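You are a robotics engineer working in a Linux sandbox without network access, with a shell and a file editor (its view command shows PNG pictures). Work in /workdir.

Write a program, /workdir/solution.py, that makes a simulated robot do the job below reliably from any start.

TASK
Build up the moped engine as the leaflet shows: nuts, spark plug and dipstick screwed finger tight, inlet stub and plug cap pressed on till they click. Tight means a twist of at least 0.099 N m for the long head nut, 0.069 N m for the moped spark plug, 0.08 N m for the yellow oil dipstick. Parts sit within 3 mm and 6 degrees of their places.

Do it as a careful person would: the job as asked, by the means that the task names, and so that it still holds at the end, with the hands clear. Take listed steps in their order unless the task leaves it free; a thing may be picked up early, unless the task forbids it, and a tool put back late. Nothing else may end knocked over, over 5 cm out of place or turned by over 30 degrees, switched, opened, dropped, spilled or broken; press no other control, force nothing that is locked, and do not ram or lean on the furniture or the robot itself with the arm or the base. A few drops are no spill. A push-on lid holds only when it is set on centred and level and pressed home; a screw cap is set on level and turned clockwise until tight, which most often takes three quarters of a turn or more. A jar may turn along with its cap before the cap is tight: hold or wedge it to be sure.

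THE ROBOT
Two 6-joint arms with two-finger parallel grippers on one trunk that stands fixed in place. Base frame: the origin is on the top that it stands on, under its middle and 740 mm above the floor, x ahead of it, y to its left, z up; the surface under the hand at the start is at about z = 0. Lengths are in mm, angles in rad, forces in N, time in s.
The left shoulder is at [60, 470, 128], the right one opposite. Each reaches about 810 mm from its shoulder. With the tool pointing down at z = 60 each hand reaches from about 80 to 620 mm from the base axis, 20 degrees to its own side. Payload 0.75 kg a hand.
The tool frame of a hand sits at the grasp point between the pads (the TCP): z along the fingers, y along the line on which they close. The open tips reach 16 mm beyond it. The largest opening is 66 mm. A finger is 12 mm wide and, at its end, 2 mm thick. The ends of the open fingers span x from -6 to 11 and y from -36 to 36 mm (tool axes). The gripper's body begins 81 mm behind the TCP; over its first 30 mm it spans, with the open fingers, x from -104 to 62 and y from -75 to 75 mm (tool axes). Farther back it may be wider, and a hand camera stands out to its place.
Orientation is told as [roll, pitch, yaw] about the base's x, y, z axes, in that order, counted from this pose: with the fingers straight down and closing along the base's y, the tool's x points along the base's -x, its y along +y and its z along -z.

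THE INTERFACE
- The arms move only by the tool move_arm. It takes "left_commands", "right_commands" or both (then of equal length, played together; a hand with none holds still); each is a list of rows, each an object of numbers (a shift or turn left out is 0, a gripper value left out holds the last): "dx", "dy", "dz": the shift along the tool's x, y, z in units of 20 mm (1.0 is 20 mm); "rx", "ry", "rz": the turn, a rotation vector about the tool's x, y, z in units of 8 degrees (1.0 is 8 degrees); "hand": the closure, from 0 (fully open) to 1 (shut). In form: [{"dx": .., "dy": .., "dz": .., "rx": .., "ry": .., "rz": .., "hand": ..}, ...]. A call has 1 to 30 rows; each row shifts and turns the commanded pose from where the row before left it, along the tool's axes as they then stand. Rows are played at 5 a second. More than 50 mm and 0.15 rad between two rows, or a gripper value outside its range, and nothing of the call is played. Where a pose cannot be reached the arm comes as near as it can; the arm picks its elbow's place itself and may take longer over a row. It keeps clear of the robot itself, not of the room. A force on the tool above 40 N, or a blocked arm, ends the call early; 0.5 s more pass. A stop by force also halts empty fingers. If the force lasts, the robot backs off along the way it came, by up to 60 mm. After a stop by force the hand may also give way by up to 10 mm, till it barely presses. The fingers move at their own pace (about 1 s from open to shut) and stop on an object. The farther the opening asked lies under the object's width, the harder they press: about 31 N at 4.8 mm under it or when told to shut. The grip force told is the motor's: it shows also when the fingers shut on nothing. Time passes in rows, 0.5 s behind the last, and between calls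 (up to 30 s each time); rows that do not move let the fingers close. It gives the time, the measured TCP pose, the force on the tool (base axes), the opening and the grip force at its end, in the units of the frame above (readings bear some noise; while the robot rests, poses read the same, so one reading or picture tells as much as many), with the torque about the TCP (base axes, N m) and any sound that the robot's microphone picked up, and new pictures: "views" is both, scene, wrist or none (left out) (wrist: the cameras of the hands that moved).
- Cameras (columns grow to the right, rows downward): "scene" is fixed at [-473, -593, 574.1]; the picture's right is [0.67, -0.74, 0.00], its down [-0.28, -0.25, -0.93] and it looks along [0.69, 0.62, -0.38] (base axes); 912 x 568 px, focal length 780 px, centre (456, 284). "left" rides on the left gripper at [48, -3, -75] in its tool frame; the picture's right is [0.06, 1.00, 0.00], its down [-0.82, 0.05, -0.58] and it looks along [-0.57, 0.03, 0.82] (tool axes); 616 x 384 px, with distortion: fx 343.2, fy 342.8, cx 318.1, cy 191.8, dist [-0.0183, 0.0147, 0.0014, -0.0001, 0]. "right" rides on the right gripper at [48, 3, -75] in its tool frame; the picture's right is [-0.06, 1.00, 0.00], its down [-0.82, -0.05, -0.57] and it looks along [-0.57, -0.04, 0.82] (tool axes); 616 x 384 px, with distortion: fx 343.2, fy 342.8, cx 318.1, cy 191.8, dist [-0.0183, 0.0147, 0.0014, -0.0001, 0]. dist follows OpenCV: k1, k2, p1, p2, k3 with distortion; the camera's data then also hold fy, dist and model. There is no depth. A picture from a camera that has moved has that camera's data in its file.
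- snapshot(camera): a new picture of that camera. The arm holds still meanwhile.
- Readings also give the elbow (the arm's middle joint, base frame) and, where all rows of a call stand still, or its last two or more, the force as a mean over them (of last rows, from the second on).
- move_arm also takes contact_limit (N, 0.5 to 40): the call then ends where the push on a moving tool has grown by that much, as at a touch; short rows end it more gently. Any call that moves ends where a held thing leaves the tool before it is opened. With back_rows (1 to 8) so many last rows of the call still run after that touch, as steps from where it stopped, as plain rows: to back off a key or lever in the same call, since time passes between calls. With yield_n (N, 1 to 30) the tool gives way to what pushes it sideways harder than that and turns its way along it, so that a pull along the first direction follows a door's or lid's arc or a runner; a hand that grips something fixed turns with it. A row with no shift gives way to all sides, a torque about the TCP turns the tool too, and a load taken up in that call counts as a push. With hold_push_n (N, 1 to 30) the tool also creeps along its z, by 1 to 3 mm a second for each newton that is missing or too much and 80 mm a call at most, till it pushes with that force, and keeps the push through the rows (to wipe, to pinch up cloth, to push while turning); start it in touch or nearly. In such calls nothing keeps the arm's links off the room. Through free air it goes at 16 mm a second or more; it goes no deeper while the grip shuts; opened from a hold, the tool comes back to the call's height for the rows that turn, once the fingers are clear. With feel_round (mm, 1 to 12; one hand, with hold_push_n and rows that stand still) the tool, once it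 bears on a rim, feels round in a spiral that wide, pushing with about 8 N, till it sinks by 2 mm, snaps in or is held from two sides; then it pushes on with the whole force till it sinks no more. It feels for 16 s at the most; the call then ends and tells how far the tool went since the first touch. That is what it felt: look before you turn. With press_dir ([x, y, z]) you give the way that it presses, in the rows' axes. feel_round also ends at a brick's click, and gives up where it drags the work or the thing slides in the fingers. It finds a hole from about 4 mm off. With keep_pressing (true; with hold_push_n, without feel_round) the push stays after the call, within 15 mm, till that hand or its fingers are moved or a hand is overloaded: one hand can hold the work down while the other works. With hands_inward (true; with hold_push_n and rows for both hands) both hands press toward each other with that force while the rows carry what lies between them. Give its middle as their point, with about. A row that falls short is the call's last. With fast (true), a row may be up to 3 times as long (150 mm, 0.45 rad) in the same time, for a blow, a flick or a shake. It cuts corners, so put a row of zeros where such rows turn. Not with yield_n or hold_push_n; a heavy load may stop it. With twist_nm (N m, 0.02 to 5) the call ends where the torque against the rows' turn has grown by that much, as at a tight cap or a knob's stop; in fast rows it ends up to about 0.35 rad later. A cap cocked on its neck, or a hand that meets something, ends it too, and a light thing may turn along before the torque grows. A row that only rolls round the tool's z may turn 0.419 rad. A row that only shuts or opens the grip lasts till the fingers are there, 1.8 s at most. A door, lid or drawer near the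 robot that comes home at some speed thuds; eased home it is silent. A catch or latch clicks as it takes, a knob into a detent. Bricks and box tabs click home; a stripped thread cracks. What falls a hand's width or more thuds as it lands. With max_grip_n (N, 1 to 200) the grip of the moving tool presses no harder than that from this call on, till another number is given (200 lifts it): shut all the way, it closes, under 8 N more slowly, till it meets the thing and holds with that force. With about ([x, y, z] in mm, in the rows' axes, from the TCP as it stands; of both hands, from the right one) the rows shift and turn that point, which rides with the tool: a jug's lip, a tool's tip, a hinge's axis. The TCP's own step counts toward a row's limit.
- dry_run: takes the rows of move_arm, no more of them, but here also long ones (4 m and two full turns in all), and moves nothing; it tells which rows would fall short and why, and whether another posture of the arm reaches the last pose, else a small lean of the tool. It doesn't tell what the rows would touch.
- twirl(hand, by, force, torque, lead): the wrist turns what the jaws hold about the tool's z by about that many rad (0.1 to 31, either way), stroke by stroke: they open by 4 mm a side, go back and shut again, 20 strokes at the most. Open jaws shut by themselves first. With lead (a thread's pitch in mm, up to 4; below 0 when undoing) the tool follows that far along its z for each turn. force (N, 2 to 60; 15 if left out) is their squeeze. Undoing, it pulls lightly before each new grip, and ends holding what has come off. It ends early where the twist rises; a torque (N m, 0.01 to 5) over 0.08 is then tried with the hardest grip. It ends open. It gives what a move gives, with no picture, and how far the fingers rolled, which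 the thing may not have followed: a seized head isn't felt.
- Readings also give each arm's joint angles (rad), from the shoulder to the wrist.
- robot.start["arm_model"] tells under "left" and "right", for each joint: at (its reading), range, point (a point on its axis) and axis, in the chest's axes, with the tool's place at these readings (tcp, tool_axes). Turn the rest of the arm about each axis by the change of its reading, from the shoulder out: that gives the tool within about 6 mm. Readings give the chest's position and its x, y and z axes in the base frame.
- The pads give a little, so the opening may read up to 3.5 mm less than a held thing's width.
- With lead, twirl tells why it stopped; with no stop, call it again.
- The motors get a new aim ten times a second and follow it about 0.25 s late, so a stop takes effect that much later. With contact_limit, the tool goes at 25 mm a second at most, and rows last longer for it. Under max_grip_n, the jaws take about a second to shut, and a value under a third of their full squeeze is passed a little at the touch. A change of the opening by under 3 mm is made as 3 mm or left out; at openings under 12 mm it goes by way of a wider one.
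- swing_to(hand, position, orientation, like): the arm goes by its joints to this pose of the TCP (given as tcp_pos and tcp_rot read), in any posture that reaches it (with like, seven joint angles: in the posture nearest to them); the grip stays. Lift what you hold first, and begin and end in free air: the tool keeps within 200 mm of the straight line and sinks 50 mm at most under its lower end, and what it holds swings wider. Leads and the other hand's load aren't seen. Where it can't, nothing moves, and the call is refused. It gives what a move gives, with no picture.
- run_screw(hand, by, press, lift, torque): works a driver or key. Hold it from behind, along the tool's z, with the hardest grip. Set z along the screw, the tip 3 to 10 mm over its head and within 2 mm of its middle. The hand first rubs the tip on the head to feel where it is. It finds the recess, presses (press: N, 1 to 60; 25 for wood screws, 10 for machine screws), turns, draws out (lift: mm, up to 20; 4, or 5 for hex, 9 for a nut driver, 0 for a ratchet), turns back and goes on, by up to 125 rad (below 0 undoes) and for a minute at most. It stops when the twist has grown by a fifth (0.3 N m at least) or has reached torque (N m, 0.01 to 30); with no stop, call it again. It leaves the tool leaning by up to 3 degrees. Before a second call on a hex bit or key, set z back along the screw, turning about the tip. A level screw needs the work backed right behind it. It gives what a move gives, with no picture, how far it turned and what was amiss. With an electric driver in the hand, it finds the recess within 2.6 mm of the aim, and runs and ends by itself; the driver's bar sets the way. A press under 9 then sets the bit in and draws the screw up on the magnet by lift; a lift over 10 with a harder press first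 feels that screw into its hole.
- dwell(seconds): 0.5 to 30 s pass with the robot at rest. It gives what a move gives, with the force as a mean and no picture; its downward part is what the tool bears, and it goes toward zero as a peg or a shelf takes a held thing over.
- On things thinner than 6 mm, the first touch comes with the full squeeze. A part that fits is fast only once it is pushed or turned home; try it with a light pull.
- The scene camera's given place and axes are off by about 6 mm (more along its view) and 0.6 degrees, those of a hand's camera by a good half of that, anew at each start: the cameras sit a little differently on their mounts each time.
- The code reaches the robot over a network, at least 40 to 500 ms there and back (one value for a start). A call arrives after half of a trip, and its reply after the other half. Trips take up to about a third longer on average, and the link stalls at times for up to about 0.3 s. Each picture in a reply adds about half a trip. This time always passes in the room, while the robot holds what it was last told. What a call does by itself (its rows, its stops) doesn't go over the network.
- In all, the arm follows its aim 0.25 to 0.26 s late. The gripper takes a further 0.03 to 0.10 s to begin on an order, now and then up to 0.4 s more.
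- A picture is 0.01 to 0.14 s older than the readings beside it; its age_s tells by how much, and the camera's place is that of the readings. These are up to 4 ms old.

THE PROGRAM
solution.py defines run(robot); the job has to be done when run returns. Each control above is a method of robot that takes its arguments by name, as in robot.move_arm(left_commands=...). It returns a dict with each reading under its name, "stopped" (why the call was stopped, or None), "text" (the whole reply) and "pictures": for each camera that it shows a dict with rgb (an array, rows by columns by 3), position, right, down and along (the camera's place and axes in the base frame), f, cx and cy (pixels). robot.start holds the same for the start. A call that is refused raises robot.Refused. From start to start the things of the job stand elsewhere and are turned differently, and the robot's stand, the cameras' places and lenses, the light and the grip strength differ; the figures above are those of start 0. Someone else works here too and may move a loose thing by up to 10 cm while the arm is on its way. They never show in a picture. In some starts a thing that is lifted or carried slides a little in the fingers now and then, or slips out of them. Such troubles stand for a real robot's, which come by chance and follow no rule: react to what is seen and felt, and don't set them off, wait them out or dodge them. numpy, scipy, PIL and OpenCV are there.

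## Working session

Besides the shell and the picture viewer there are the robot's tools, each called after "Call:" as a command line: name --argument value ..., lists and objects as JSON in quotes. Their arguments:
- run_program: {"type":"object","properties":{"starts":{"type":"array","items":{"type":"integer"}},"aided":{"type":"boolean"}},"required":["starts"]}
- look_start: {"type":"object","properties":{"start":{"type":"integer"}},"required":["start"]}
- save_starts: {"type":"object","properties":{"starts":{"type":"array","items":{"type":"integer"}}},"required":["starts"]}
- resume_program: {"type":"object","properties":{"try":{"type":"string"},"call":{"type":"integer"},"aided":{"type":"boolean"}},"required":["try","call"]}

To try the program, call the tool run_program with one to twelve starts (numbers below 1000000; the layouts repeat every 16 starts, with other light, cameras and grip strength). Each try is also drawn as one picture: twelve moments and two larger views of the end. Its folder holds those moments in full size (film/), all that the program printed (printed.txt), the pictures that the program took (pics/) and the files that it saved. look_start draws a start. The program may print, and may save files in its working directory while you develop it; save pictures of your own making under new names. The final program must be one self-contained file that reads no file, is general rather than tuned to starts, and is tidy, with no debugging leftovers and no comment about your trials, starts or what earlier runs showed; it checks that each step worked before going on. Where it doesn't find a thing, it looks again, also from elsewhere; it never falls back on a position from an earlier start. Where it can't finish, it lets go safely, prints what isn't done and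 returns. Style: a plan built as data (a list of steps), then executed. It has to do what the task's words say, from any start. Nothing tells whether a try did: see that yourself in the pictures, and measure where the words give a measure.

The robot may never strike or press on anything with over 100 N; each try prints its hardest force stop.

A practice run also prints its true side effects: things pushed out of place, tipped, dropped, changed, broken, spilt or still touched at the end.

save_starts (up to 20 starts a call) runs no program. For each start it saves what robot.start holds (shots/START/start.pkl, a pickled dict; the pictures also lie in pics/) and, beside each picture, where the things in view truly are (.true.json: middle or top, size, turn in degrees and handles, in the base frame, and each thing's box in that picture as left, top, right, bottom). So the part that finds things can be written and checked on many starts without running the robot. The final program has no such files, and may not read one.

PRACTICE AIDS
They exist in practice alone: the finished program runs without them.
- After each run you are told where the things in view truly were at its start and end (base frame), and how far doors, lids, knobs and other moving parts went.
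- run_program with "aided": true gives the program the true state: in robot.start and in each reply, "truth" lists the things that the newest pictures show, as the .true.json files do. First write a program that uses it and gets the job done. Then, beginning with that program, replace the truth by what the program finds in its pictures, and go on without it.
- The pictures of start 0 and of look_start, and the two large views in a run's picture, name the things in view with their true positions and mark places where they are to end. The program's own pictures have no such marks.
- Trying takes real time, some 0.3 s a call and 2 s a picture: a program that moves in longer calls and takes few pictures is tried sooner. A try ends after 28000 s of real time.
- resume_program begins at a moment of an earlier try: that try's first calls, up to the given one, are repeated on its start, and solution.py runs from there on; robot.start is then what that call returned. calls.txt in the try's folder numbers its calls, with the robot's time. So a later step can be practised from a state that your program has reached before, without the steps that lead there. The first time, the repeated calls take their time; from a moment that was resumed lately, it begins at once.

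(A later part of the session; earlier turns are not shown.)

View /tmp/m1.png

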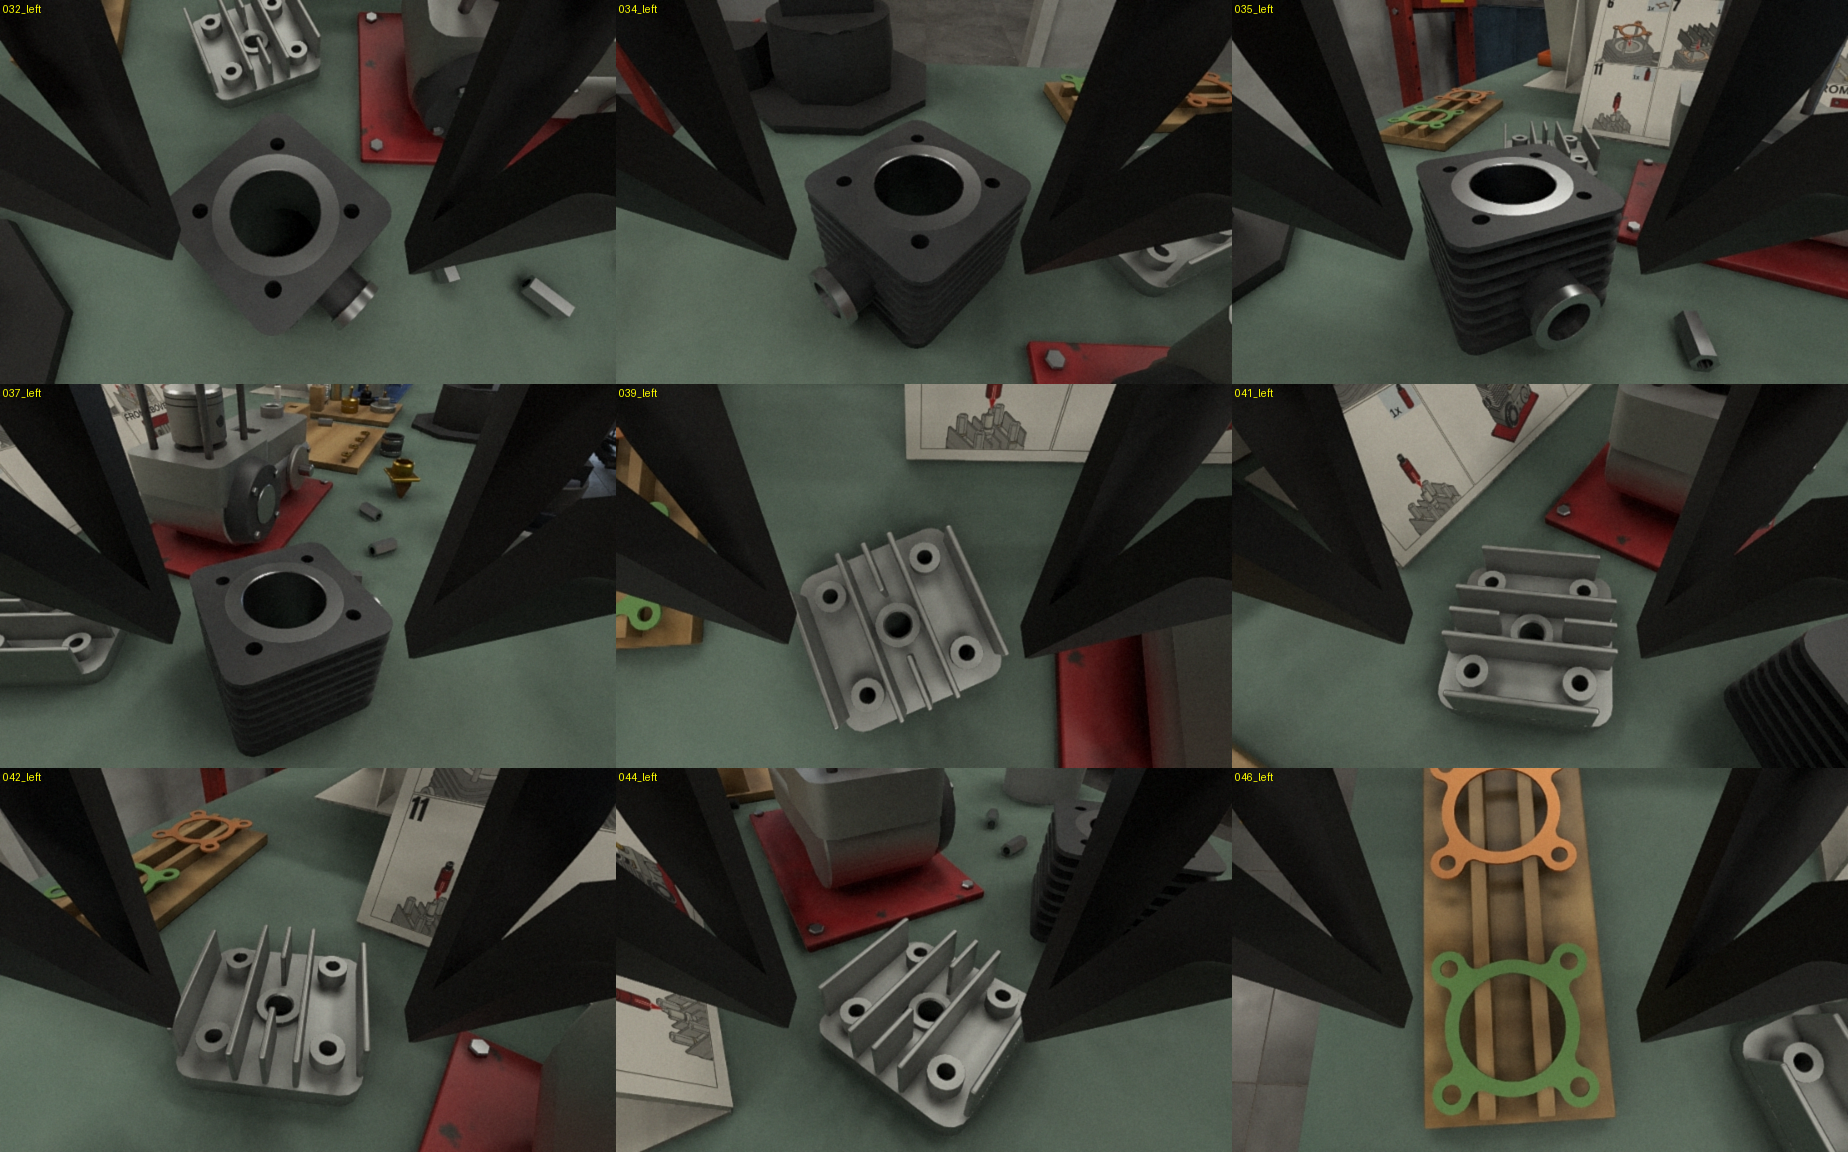

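View /tmp/m.png

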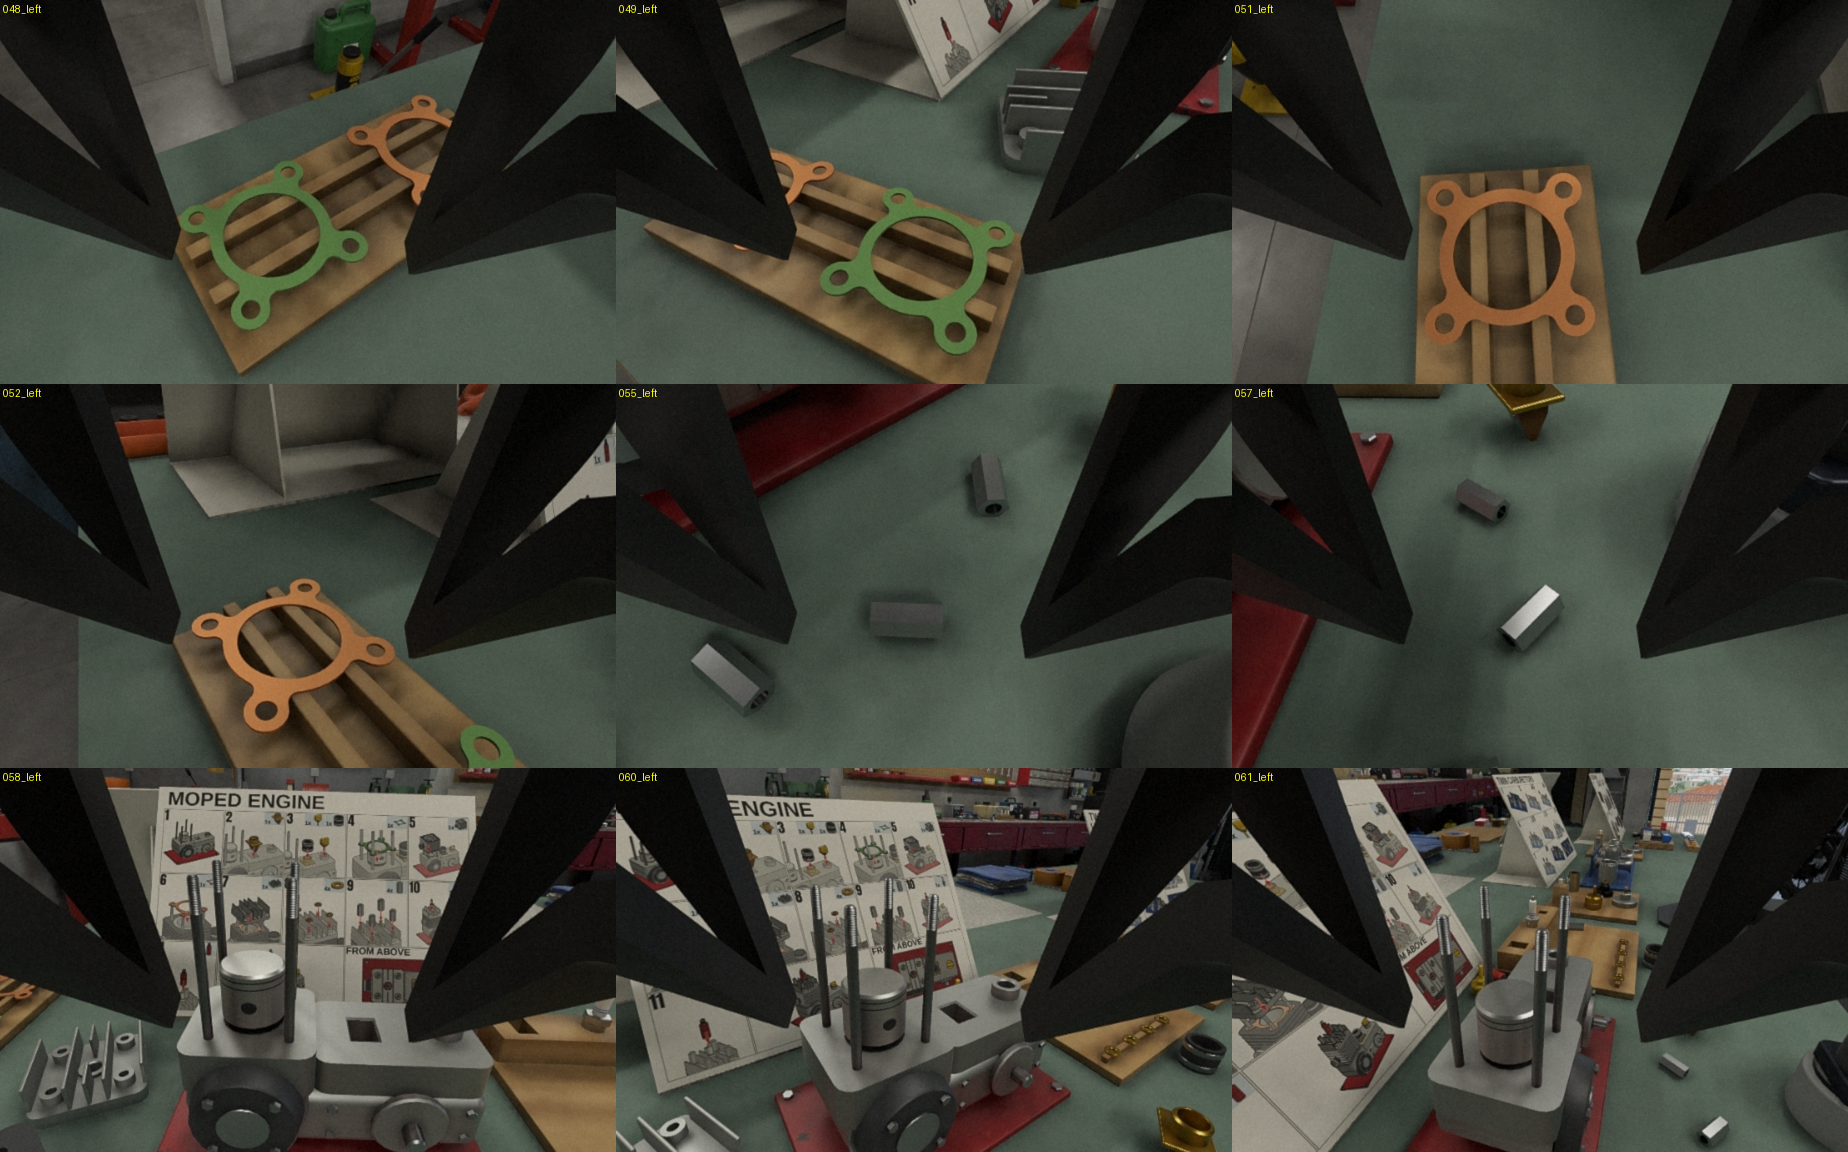

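```bash
cd /workdir && ls && ls runs && wc -l src/* exp/* *.py
```

```text
__pycache__
an1.py
an2.py
an3.py
an4.py
an5.py
an6.py
build.py
dev.py
exp
lib.py
mont.py
pics
rec.py
runs
sfm.py
shots
show.py
solution.py
src
start0
002_start3
003_start0
004_start0
005_start0
006_start0
007_start0
008_start0
009_start0
009_start1
010_start1
  146 src/10_geom.py
   61 src/20_view.py
  110 src/30_arm.py
   82 src/40_calib.py
   33 exp/e1.py
   40 exp/e2.py
   12 an1.py
   35 an2.py
   61 an3.py
   13 an4.py
   29 an5.py
   21 an6.py
    6 build.py
   63 dev.py
  399 lib.py
   16 mont.py
   13 rec.py
  106 sfm.py
    9 show.py
  452 solution.py
 1707 total
```

```bash
cd /workdir && cat src/10_geom.py src/20_view.py
```

```text
import cv2
import numpy as np
from scipy.sparse import coo_matrix, csr_matrix
from scipy.sparse.csgraph import connected_components
from scipy.spatial import ConvexHull
from scipy.spatial.transform import Rotation

# ---------------------------------------------------------------- geometry
# Poses are 4 x 4 matrices; lengths are in mm and angles in rad.

DEG = np.pi / 180
X, Y, Z = np.eye(3)
norm = np.linalg.norm
inv = np.linalg.inv


def unit(v):
    return np.asarray(v, float) / (norm(v, axis=-1, keepdims=True) + 1e-12)


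def exp(w):
    return cv2.Rodrigues(np.asarray(w, float))[0]


def log(R):
    return Rotation.from_matrix(R).as_rotvec()


def pose(p=(0, 0, 0), R=None):
    T = np.eye(4)
    T[:3, 3] = p
    if R is not None:
        T[:3, :3] = R
    return T


def shift(x=0.0, y=0.0, z=0.0):
    return pose((x, y, z))


def turn(axis, angle):
    return pose(R=exp(unit(axis) * angle))


def apply(T, points):
    return np.asarray(points, float) @ T[:3, :3].T + T[:3, 3]


def gap(A, B):
    """Shift and rotation vector, in base axes, that take pose A to pose B."""
    return np.r_[B[:3, 3] - A[:3, 3], log(B[:3, :3] @ A[:3, :3].T)]


def nudge(T, d):
    """The inverse of gap: T shifted by d[:3] and turned about its origin by d[3:]."""
    return pose(T[:3, 3] + d[:3], exp(d[3:]) @ T[:3, :3])


def frame(p, z, x):
    """The pose at p with this z axis and its x axis as near to x as can be."""
    z = unit(z)
    x = unit(x - np.dot(x, z) * z)
    return pose(p, np.c_[x, np.cross(z, x), z])


def heading(angle):
    return np.array([np.cos(angle), np.sin(angle), 0.0])


def yaw_of(T):
    return np.arctan2(T[1, 0], T[0, 0])


def angle_between(a, b):
    return np.arccos(np.clip(np.dot(unit(a), unit(b)), -1, 1))


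def skew(v):
    o = np.zeros(len(v))
    return np.stack([o, -v[:, 2], v[:, 1], v[:, 2], o, -v[:, 0], -v[:, 1], v[:, 0], o], 1).reshape(-1, 3, 3)


DOWN = pose(R=np.diag([-1.0, 1.0, -1.0]))


def tool_at(p, yaw=0.0, pitch=0.0):
    """Fingers down; the camera looks toward the heading yaw, and more steeply down with pitch."""
    return pose(p) @ turn(Z, yaw) @ turn(Y, pitch) @ DOWN


# -------------------------------------------------------------- kinematics
# Six joints: waist, shoulder, elbow, forearm roll, wrist pitch, wrist roll.

SIDE = {"left": 1, "right": -1}
SHOULDER = {hand: np.array([60.0, 470.0 * s, 128.0]) for hand, s in SIDE.items()}
UPPER_ARM, FOREARM, HAND = np.array([59.55, 0.0, 300.0]), 300.0, 199.8
JOINT_LOW = np.array([-3.05, -1.81, 0.04, -3.05, -1.83, -3.05])
JOINT_HIGH = np.array([3.05, 1.22, 3.10, 3.05, 2.19, 3.05])


def chain(hand, q):
    """The tool's pose, and each joint's axis and a point on it."""
    R1 = exp(Z * q[0]) @ exp(Y * q[1])
    R2 = R1 @ exp(Y * q[2])
    R3 = R2 @ exp(Z * q[3])
    R4 = R3 @ exp(Y * q[4]) @ exp(Z * q[5])
    elbow = SHOULDER[hand] + R1 @ UPPER_ARM
    wrist = elbow + R2[:, 2] * FOREARM
    axes = np.array([Z, R1[:, 1], R2[:, 1], R2[:, 2], R3[:, 1], R4[:, 2]])
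    points = np.array([SHOULDER[hand], SHOULDER[hand], elbow, elbow, wrist, wrist])
    return pose(wrist + R4[:, 2] * HAND, R4), axes, points


def forward(hand, q):
    return chain(hand, q)[0]


def jacobian(hand, q):
    T, axes, points = chain(hand, q)
    return np.c_[np.cross(axes, T[:3, 3] - points), axes].T


def inverse(hand, T):
    """Joint angles for T with the elbow up and the wrist bent down, or None if it is too far."""
    w = T[:3, 3] - T[:3, 2] * HAND - SHOULDER[hand]
    a, b, d = norm(UPPER_ARM), FOREARM, norm(w)
    if not abs(a - b) + 1 < d < a + b:
        return None
    upper = np.arctan2(np.hypot(w[0], w[1]), w[2]) - np.arccos((a * a + d * d - b * b) / (2 * a * d))
    lean = np.arctan2(UPPER_ARM[0], UPPER_ARM[2])
    q0, q1 = np.arctan2(w[1], w[0]), upper - lean
    q2 = np.pi - np.arccos((a * a + b * b - d * d) / (2 * a * b)) + lean
    W = (exp(Z * q0) @ exp(Y * (q1 + q2))).T @ T[:3, :3]
    return np.array([q0, q1, q2, np.arctan2(W[1, 2], W[0, 2]), np.arccos(np.clip(W[2, 2], -1, 1)),
                     np.arctan2(W[2, 1], -W[2, 0])])


def weight_torque(hand, q):
    """Roughly what the arm's own weight puts on each joint, in N m."""
    T, axes, points = chain(hand, q)
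    masses = [((points[1] + points[2]) / 2, 0.8, 2), ((points[2] + points[4]) / 2, 0.8, 3),
              (points[4] + 80 * T[:3, 2], 0.9, 5)]
    torque = np.zeros(6)
    for p, kg, n in masses:
        torque[:n] += (np.cross(p - points[:n], -9.81e-3 * kg * Z) * axes[:n]).sum(1)
    return torque


# ---------------------------------------------------------------- pictures

def finger_parts(width):
    """Corner points of both fingers' blades and knuckles in the tool frame."""
    blade = [(-2, 0, 16.3), (8.8, 0, 16.3), (-2, 1.5, 16.3), (8.8, 1.5, 16.3),
             (-19, 3.5, -40), (21, 3.5, -40), (-19, 23, -40), (21, 23, -40)]
    knuckle = [(x, y, z) for x, z in ((-19, -39), (22.5, -39), (27, -47), (27, -66), (-29, -66)) for y in (3.5, 46)]
    return [(np.array(part) + (0, width / 2, 0)) * (1, s, 1) for s in (1, -1) for part in (blade, knuckle)]


class View:
    """A picture of a hand's camera, freed of distortion, with the arm's state when it was taken."""

    def __init__(self, arm, picture):
        self.arm, self.q, self.width = arm, arm.q.copy(), arm.width
        self.K = np.array([[picture["f"], 0, picture["cx"]], [0, picture["fy"], picture["cy"]], [0, 0, 1]])
        self.f = picture["f"]
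        self.rgb = cv2.undistort(picture["rgb"], self.K, np.asarray(picture["dist"], float))
        self.size = np.array(self.rgb.shape[1::-1])
        self.lab = cv2.cvtColor(self.rgb.astype(np.float32) / 255, cv2.COLOR_RGB2Lab)
        smooth = cv2.GaussianBlur(self.lab, (0, 0), 0.6) * np.float32([1, 1.6, 1.6])
        self.gx, self.gy = (cv2.Scharr(smooth, cv2.CV_32F, *d, scale=1 / 32) for d in ((1, 0), (0, 1)))
        self.place()

    def place(self):
        """Works out where the camera was, and which pixels the fingers leave free."""
        self.tool = forward(self.arm.hand, self.q + self.arm.offsets)
        self.T = self.tool @ self.arm.mount
        self.eye = self.T[:3, 3]
        free = np.zeros(self.rgb.shape[:2], np.uint8)
        free[3:-3, 3:-3] = 1
        for part in finger_parts(self.width):
            outline = cv2.convexHull(self.project(apply(self.tool, part)).round().astype(np.int32))
            cv2.fillConvexPoly(free, outline, 0)
        self.free = cv2.erode(free, np.ones((7, 7), np.uint8))

    def project(self, points):
        p = (np.asarray(points, float) - self.eye) @ self.T[:3, :3] @ self.K.T
        return p[..., :2] / np.maximum(p[..., 2:], 5.0)

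    def depth(self, points):
        return (np.asarray(points, float) - self.eye) @ self.T[:3, 2]

    def rays(self, uv):
        uv = np.asarray(uv, float)
        return unit(np.concatenate([uv, np.ones_like(uv[..., :1])], -1) @ inv(self.K).T @ self.T[:3, :3].T)

    def on_level(self, uv, z):
        d = self.rays(uv)
        return self.eye + d * (z - self.eye[2]) / np.minimum(d[..., 2:], -1e-3)

    def sample(self, image, uv):
        uv = np.asarray(uv, np.float32)
        flat = uv.reshape(-1, 1, 2)
        pieces = [cv2.remap(image, flat[i:i + 30000], None, cv2.INTER_LINEAR) for i in range(0, len(flat), 30000)]
        return np.concatenate(pieces or [np.zeros(0)]).reshape(uv.shape[:-1] + image.shape[2:])

    def shows(self, points):
        return (self.sample(self.free, self.project(points)) > 0) & (self.depth(points) > 20)
```

```bash
cd /workdir && cat src/30_arm.py src/40_calib.py build.py rec.py exp/e2.py mont.py show.py
```

```text
# -------------------------------------------------------------------- arms

class Trouble(Exception):
    """Something did not work out; the step at hand may be tried again."""


def read_pose(reply, hand):
    R = Rotation.from_euler("xyz", reply[hand + "_tcp_rot"]).as_matrix()
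    return pose(reply[hand + "_tcp_pos"], R) @ DOWN


def camera_pose(picture):
    return frame(picture["position"], picture["along"], np.asarray(picture["right"]))


def joints_near(hand, T, q):
    """Joint angles for T that lie next to q."""
    q = q.copy()
    for _ in range(5):
        J, error = jacobian(hand, q), gap(forward(hand, q), T)
        J[3:] *= 200
        error[3:] *= 200
        q += np.linalg.solve(J.T @ J + 4 * np.eye(6), J.T @ error)
    return q


class Arm:
    """One arm. All poses given to it are true ones; it allows for joint offsets and friction."""

    def __init__(self, robot, hand, team):
        self.robot, self.hand, self.team = robot, hand, team
        self.offsets = np.zeros(6)
        self.read(robot.start)
        self.aim = read_pose(robot.start, hand)
        self.told_mount = inv(self.aim) @ camera_pose(robot.start["pictures"][hand])
        self.mount = self.told_mount
        self.mount_count = 1
        self.friction = np.array([7.5, 11, 10, 7, 5, 3]) * 1e-3
        self.sag = np.array([0, -9, -11, 0, 0, 0]) * 1e-3
        self.closure = 0.0
        self.view = None

    def read(self, reply):
        q = np.array(reply[self.hand + "_joint angles"])[[0, 1, 3, 4, 5, 6]]
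        q[[0, 3, 5]] *= -SIDE[self.hand]
        self.q = joints_near(self.hand, read_pose(reply, self.hand), q)
        self.width = reply[self.hand + "_gripper_width"]
        self.grip_force = reply[self.hand + "_gripper_force"]
        self.wrench = np.r_[reply[self.hand + "_ft_force"], reply[self.hand + "_wrist_torque"]]

    @property
    def tool(self):
        return forward(self.hand, self.q + self.offsets)

    def call(self, name, **arguments):
        reply = getattr(self.robot, name)(**arguments)
        for arm in self.team.values():
            arm.read(reply)
        picture = reply.get("pictures", {}).get(self.hand)
        if picture is not None:
            self.q = joints_near(self.hand, camera_pose(picture) @ inv(self.told_mount), self.q)
            self.view = View(self, picture)
        return reply

    def look(self):
        self.call("snapshot", camera=self.hand)
        return self.view

    def play(self, aims, look=False, **options):
        """Runs through joint aims, one a row."""
        rows = []
        for q in aims:
            start, way = self.aim, gap(self.aim, forward(self.hand, q))
            n = int(max(norm(way[:3]) / 48, norm(way[3:]) / 0.148)) + 1
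            for t in np.arange(1, n + 1) / n:
                T = nudge(start, way * t)
                step = inv(self.aim) @ T
                values = np.r_[step[:3, 3] / 20, log(step[:3, :3]) / (8 * DEG), self.closure]
                rows.append(dict(zip(("dx", "dy", "dz", "rx", "ry", "rz", "hand"), map(float, values))))
                self.aim = T
        for i in range(0, len(rows), 30):
            views = "wrist" if look and i + 30 >= len(rows) else "none"
            reply = self.call("move_arm", **{self.hand + "_commands": rows[i:i + 30]}, views=views, **options)
        return reply

    def joints(self, T):
        q = inverse(self.hand, T)
        if q is None:
            raise Trouble("out of reach")
        return q - self.offsets

    def line(self, A, B, step=30.0, angle=0.12):
        """Poses from A to B: the tool goes straight and turns as the joints would turn it."""
        qa, qb = self.joints(A), self.joints(B)
        n = int(max(1, np.ceil(norm(B[:3, 3] - A[:3, 3]) / step), np.ceil(np.abs(qb - qa).max() / angle),
                    np.ceil(norm(gap(A, B)[3:]) / angle)))
        return [pose(A[:3, 3] + (B[:3, 3] - A[:3, 3]) * t,
                     forward(self.hand, qa + (qb - qa) * t + self.offsets)[:3, :3]) for t in np.arange(1, n + 1) / n]

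    def follow(self, path, look=False, rest=1):
        aims, q, way = [], self.q, np.zeros(6)
        for T in path:
            goal = self.joints(T)
            way = np.clip((goal - q) / 0.001, -1, 1)
            aims.append(goal + self.sag + way * self.friction)
            q = goal
        self.play(aims + aims[-1:] * rest, look)
        return aims[-1], q, way


# ------------------------------------------------------------- calibration

def matched_points(views):
    """Points that several views show: for each sighting its view, its point and its direction."""
    sift = cv2.SIFT_create(1200, contrastThreshold=0.015, enable_precise_upscale=True)
    spots, marks = [], []
    for view in views:
        keys, d = sift.detectAndCompute(cv2.cvtColor(view.rgb, cv2.COLOR_RGB2GRAY), view.free)
        spots.append((np.array([k.pt for k in keys]) - view.K[:2, 2]) / np.diag(view.K)[:2])
        marks.append(np.sqrt(d / d.sum(1, keepdims=True)))
    first = np.cumsum([0] + [len(s) for s in spots])
    links = []
    for i in range(len(views)):
        for j in range(i):
            likeness = marks[i] @ marks[j].T
            a, b = np.arange(len(likeness)), likeness.argmax(1)
            second, best = np.partition(likeness, -2, axis=1)[:, -2:].T
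            good = (1 - best < 0.68 * (1 - second)) & (likeness.argmax(0)[b] == a)
            a, b = a[good], b[good]
            if len(a) < 15:
                continue
            agree = cv2.findEssentialMat(spots[i][a], spots[j][b], np.eye(3), cv2.USAC_MAGSAC, 0.999, 1 / views[i].f)[1]
            if agree is not None and agree.sum() >= 15:
                links.append(np.c_[first[i] + a, first[j] + b][agree.ravel() > 0])
    a, b = np.concatenate(links).T
    label = connected_components(coo_matrix((np.ones(len(a)), (a, b)), shape=(first[-1],) * 2), directed=False)[1]
    seen_in = np.repeat(np.arange(len(views)), np.diff(first))
    _, pair, count = np.unique(label * len(views) + seen_in, return_inverse=True, return_counts=True)
    keep = count[pair] == 1
    keep &= np.bincount(label[keep], minlength=len(label))[label] >= 2
    return seen_in[keep], np.unique(label[keep], return_inverse=True)[1], np.concatenate(spots)[keep]


def calibrate(arms, views):
    """Finds each arm's joint offsets and its camera's true seat, so that all views agree."""
    seen_in, point, spot = matched_points(views)
    n, f = point.max() + 1, views[0].f
    spread = np.tile([0.04] * 6 + [2.5] * 3 + [0.005] * 3, 2)
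    slot = {hand: slice(12 * i, 12 * i + 12) for i, hand in enumerate(arms)}
    x = np.zeros(24)

    def camera(view, x):
        own = x[slot[view.arm.hand]]
        return forward(view.arm.hand, view.q + own[:6]) @ nudge(view.arm.told_mount, own[6:])

    def per_point(values):
        total = np.zeros((n,) + values.shape[1:])
        np.add.at(total, point, values)
        return total

    for round_, scale in enumerate((25, 15, 8, 4, 2, 1.2, 0.8, 0.6, 0.6, 0.6, 0.6, 0.6)):
        T = np.array([camera(view, x) for view in views])
        A = np.array([[gap(t, camera(view, x + d)) / 1e-5 for d in np.eye(24) * 1e-5] for view, t in zip(views, T)])
        eye, R = T[seen_in, :3, 3], T[seen_in, :3, :3]
        if round_ < 5:
            ray = unit(np.einsum("nij,nj->ni", R, np.c_[spot, np.ones(len(spot))]))
            across = np.eye(3) * 1.0001 - ray[:, :, None] * ray[:, None, :]
            points = np.linalg.solve(per_point(across), per_point(across @ (eye + 400 * ray)[:, :, None]))[:, :, 0]
        arm_to_point = points[point] - eye
        local = np.einsum("nji,nj->ni", R, arm_to_point)
        z = np.maximum(local[:, 2:], 20)
        error = f * (spot - local[:, :2] / z)
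        root = np.sqrt((local[:, 2] > 60) / (1 + (norm(error, axis=1) / scale) ** 2)) / max(0.4, scale / 2)
        J = np.concatenate([np.broadcast_to(np.eye(2), (len(z), 2, 2)), -(local[:, :2] / z)[:, :, None]], 2)
        Jp = (J * (f * root[:, None] / z)[:, :, None]) @ R.transpose(0, 2, 1)
        Jx = np.concatenate([-Jp, Jp @ skew(arm_to_point)], 2) @ A.transpose(0, 2, 1)[seen_in]
        r = (error * root[:, None])[:, :, None]
        Jpt, flat = Jp.transpose(0, 2, 1), Jx.reshape(-1, 24)
        V, W, g = inv(per_point(Jpt @ Jp) + 1e-5 * np.eye(3)), per_point(Jpt @ Jx), per_point(Jpt @ r)
        VW = (V @ W).reshape(-1, 24)
        S = flat.T @ flat - W.reshape(-1, 24).T @ VW + np.diag(spread ** -2.0)
        step = np.linalg.solve(S, flat.T @ r.ravel() - VW.T @ g.ravel() - x / spread ** 2)
        x += step
        points += (V @ g)[:, :, 0] - (VW @ step).reshape(n, 3)
    for hand, arm in arms.items():
        arm.offsets, arm.mount = x[slot[hand]][:6], nudge(arm.told_mount, x[slot[hand]][6:])
    for view in views:
        view.place()
    fits = norm(error, axis=1) < 1
    return {hand: sum(fits[seen_in == i].sum() for i, v in enumerate(views) if v.arm.hand == hand) for hand in arms}
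import sys,glob
src=''.join(open(f).read() for f in sorted(glob.glob('/workdir/src/*.py')))
open('/workdir/lib.py','w').write(src)
if len(sys.argv)>1 and sys.argv[1]!='final':
    open('/workdir/solution.py','w').write(src+open('/workdir/rec.py').read()+open(sys.argv[1]).read())
elif len(sys.argv)>1: open('/workdir/solution.py','w').write(src)


# ---- development only
import pickle, time, traceback
np.set_printoptions(suppress=True,linewidth=200,precision=2)
class Rec:
    def __init__(s,robot):
        s.r=robot; s.start=robot.start; s.Refused=robot.Refused; s.log=[('start',{},dict(robot.start))]; s.last=robot.start
    def __getattr__(s,name):
        def f(**kw):
            r=getattr(s.r,name)(**kw); s.log.append((name,kw,r)); s.last=r; return r
        return f
    def save(s): pickle.dump(s.log,open('log.pkl','wb'))
SURVEY={'left':[(250,480,260,0,20),(330,350,280,-40,-15),(250,300,270,0,20),(130,200,260,0,25),(250,130,280,0,20),(350,150,270,-35,8),(250,100,290,20,-20),(300,200,280,50,-5),(350,250,270,-80,0)],
 'right':[(250,-330,250,0,20),(420,-300,230,0,20),(330,-250,260,50,-15),(350,-140,260,25,10),(250,-120,270,0,20),(130,-170,260,0,25),(250,-100,290,10,-20),(300,-200,260,90,0),(330,-200,260,-50,-5)]}
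def run(robot):
    R=Rec(robot)
    try: main(R)
    finally: R.save()
def main(robot):
    arms={}
    for h in SIDE: arms[h]=Arm(robot,h,arms)
    views=[]
    for h,a in arms.items():
        T=tool_at((280,400*SIDE[h],290))
        r=a.call('swing_to',hand=h,position=T[:3,3].tolist(),orientation=[0,0,0]); a.aim=T
    for h,a in arms.items():
        for x,y,z,yaw,pit in SURVEY[h]:
            a.follow(a.line(a.tool,tool_at((x,y,z),yaw*DEG,pit*DEG)),look=True,rest=2); views.append(a.view)
        a.follow(a.line(a.tool,tool_at((280,400*SIDE[h],290))))
    print(calibrate(arms,views))
    pickle.dump({h:(a.offsets,a.mount,a.told_mount) for h,a in arms.items()},open('cal.pkl','wb'))
    import os; one=os.getcwd().endswith('1')
    if one: L=[('left',(150,224,40),[(0,15,210),(90,-10,200),(20,-25,200),(-70,-15,220)]),('left',(324,265,18),[(0,25,190),(-60,0,200),(30,-10,190),(-120,-10,190)]),
       ('left',(349,432,25),[(0,25,160),(60,0,170),(-60,-10,170)]),('left',(458,443,25),[(0,20,160),(-30,-20,170)]),
       ('left',(125,57,7),[(-40,10,140),(-90,0,150)]),('left',(290,80,120),[(0,-30,250),(-35,-30,270),(-75,-25,270)]),
       ('right',(134,-90,23),[(60,20,150),(90,-15,150),(130,-15,150),(40,-20,160)]),('right',(172,-244,16),[(0,20,150),(60,-15,150),(20,-20,150)]),
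       ('right',(381,-240,65),[(0,-25,160),(50,-20,160),(-30,0,160)]),('right',(406,-79,24),[(50,0,190),(70,-10,190)]),('right',(290,-20,80),[(40,-25,230),(75,-15,200),(50,15,190)])]
    else: L=[('right',(473,-250,14),[(0,15,140),(50,-10,140),(-40,-10,140),(100,0,140)]),('right',(290,-210,22),[(0,15,140),(60,-5,150),(-40,-10,150)]),
       ('right',(209,-156,22),[(0,15,140),(40,-15,140)]),('right',(98,-100,7),[(60,10,140),(100,-10,140)]),('right',(269,-316,21),[(0,15,150),(60,-10,150)])]
    for h,P,vs in L:
        a=arms[h]
        for i,(yaw,pit,d) in enumerate(vs):
            T=tool_at((0,0,0),yaw*DEG,pit*DEG); C=T@a.mount
            T[:3,3]=np.array(P)-C[:3,3]-d*unit(C[:3,2]-0.12*C[:3,1])
            try:
                path=[]; A=a.tool
                if i==0 or P[2]>70:
                    for B in (tool_at((*A[:2,3],240),yaw_of(A@DOWN)),tool_at((*T[:2,3],240),yaw*DEG)): path+=a.line(A,B); A=B
                a.follow(path+a.line(A,T),look=True,rest=2); print(len(robot.log)-1,h,P,yaw,pit,T[:3,3])
            except Trouble as e: print(e,P,yaw)
        if P==(290,80,120):
            a.follow(a.line(a.tool,tool_at((280,400,290))))
import sys
from PIL import Image, ImageDraw
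def mont(files,out,cols=3,scale=1.0,rot=False):
    ims=[Image.open(f).convert('RGB') for f in files]
    w=int(ims[0].width*scale);h=int(ims[0].height*scale)
    rows=(len(ims)+cols-1)//cols
    M=Image.new('RGB',(w*cols,h*rows))
    for i,(f,im) in enumerate(zip(files,ims)):
        im=im.resize((w,h),Image.LANCZOS)
        if rot: im=im.rotate(180)
        ImageDraw.Draw(im).text((3,3),f.split('/')[-1][:-4],fill=(255,255,0))
        M.paste(im,((i%cols)*w,(i//cols)*h))
    M.save(out)
if __name__=='__main__':
    cols=int(sys.argv[1]);scale=float(sys.argv[2]);rot=int(sys.argv[3])
    mont(sys.argv[4:],'/tmp/m.png',cols,scale,rot)
import json,sys,glob
for s in sys.argv[1:]:
    seen={}
    for c in ('scene','left','right'):
        for t in json.load(open(f'shots/{s}/pics/000_{c}.true.json'))['things']:
            seen[(t['name'],tuple(t['centre']))]=t
    print('START',s)
    for k,t in sorted(seen.items()):
        print('  ',t['name'],[int(v) for v in t['centre']],[int(v) for v in t['size']],t['yaw'],t['tilt'],t['foot_top_z'], {a:b for a,b in t.items() if a not in('name','centre','size','yaw','tilt','foot_top_z','box')} or '')
```

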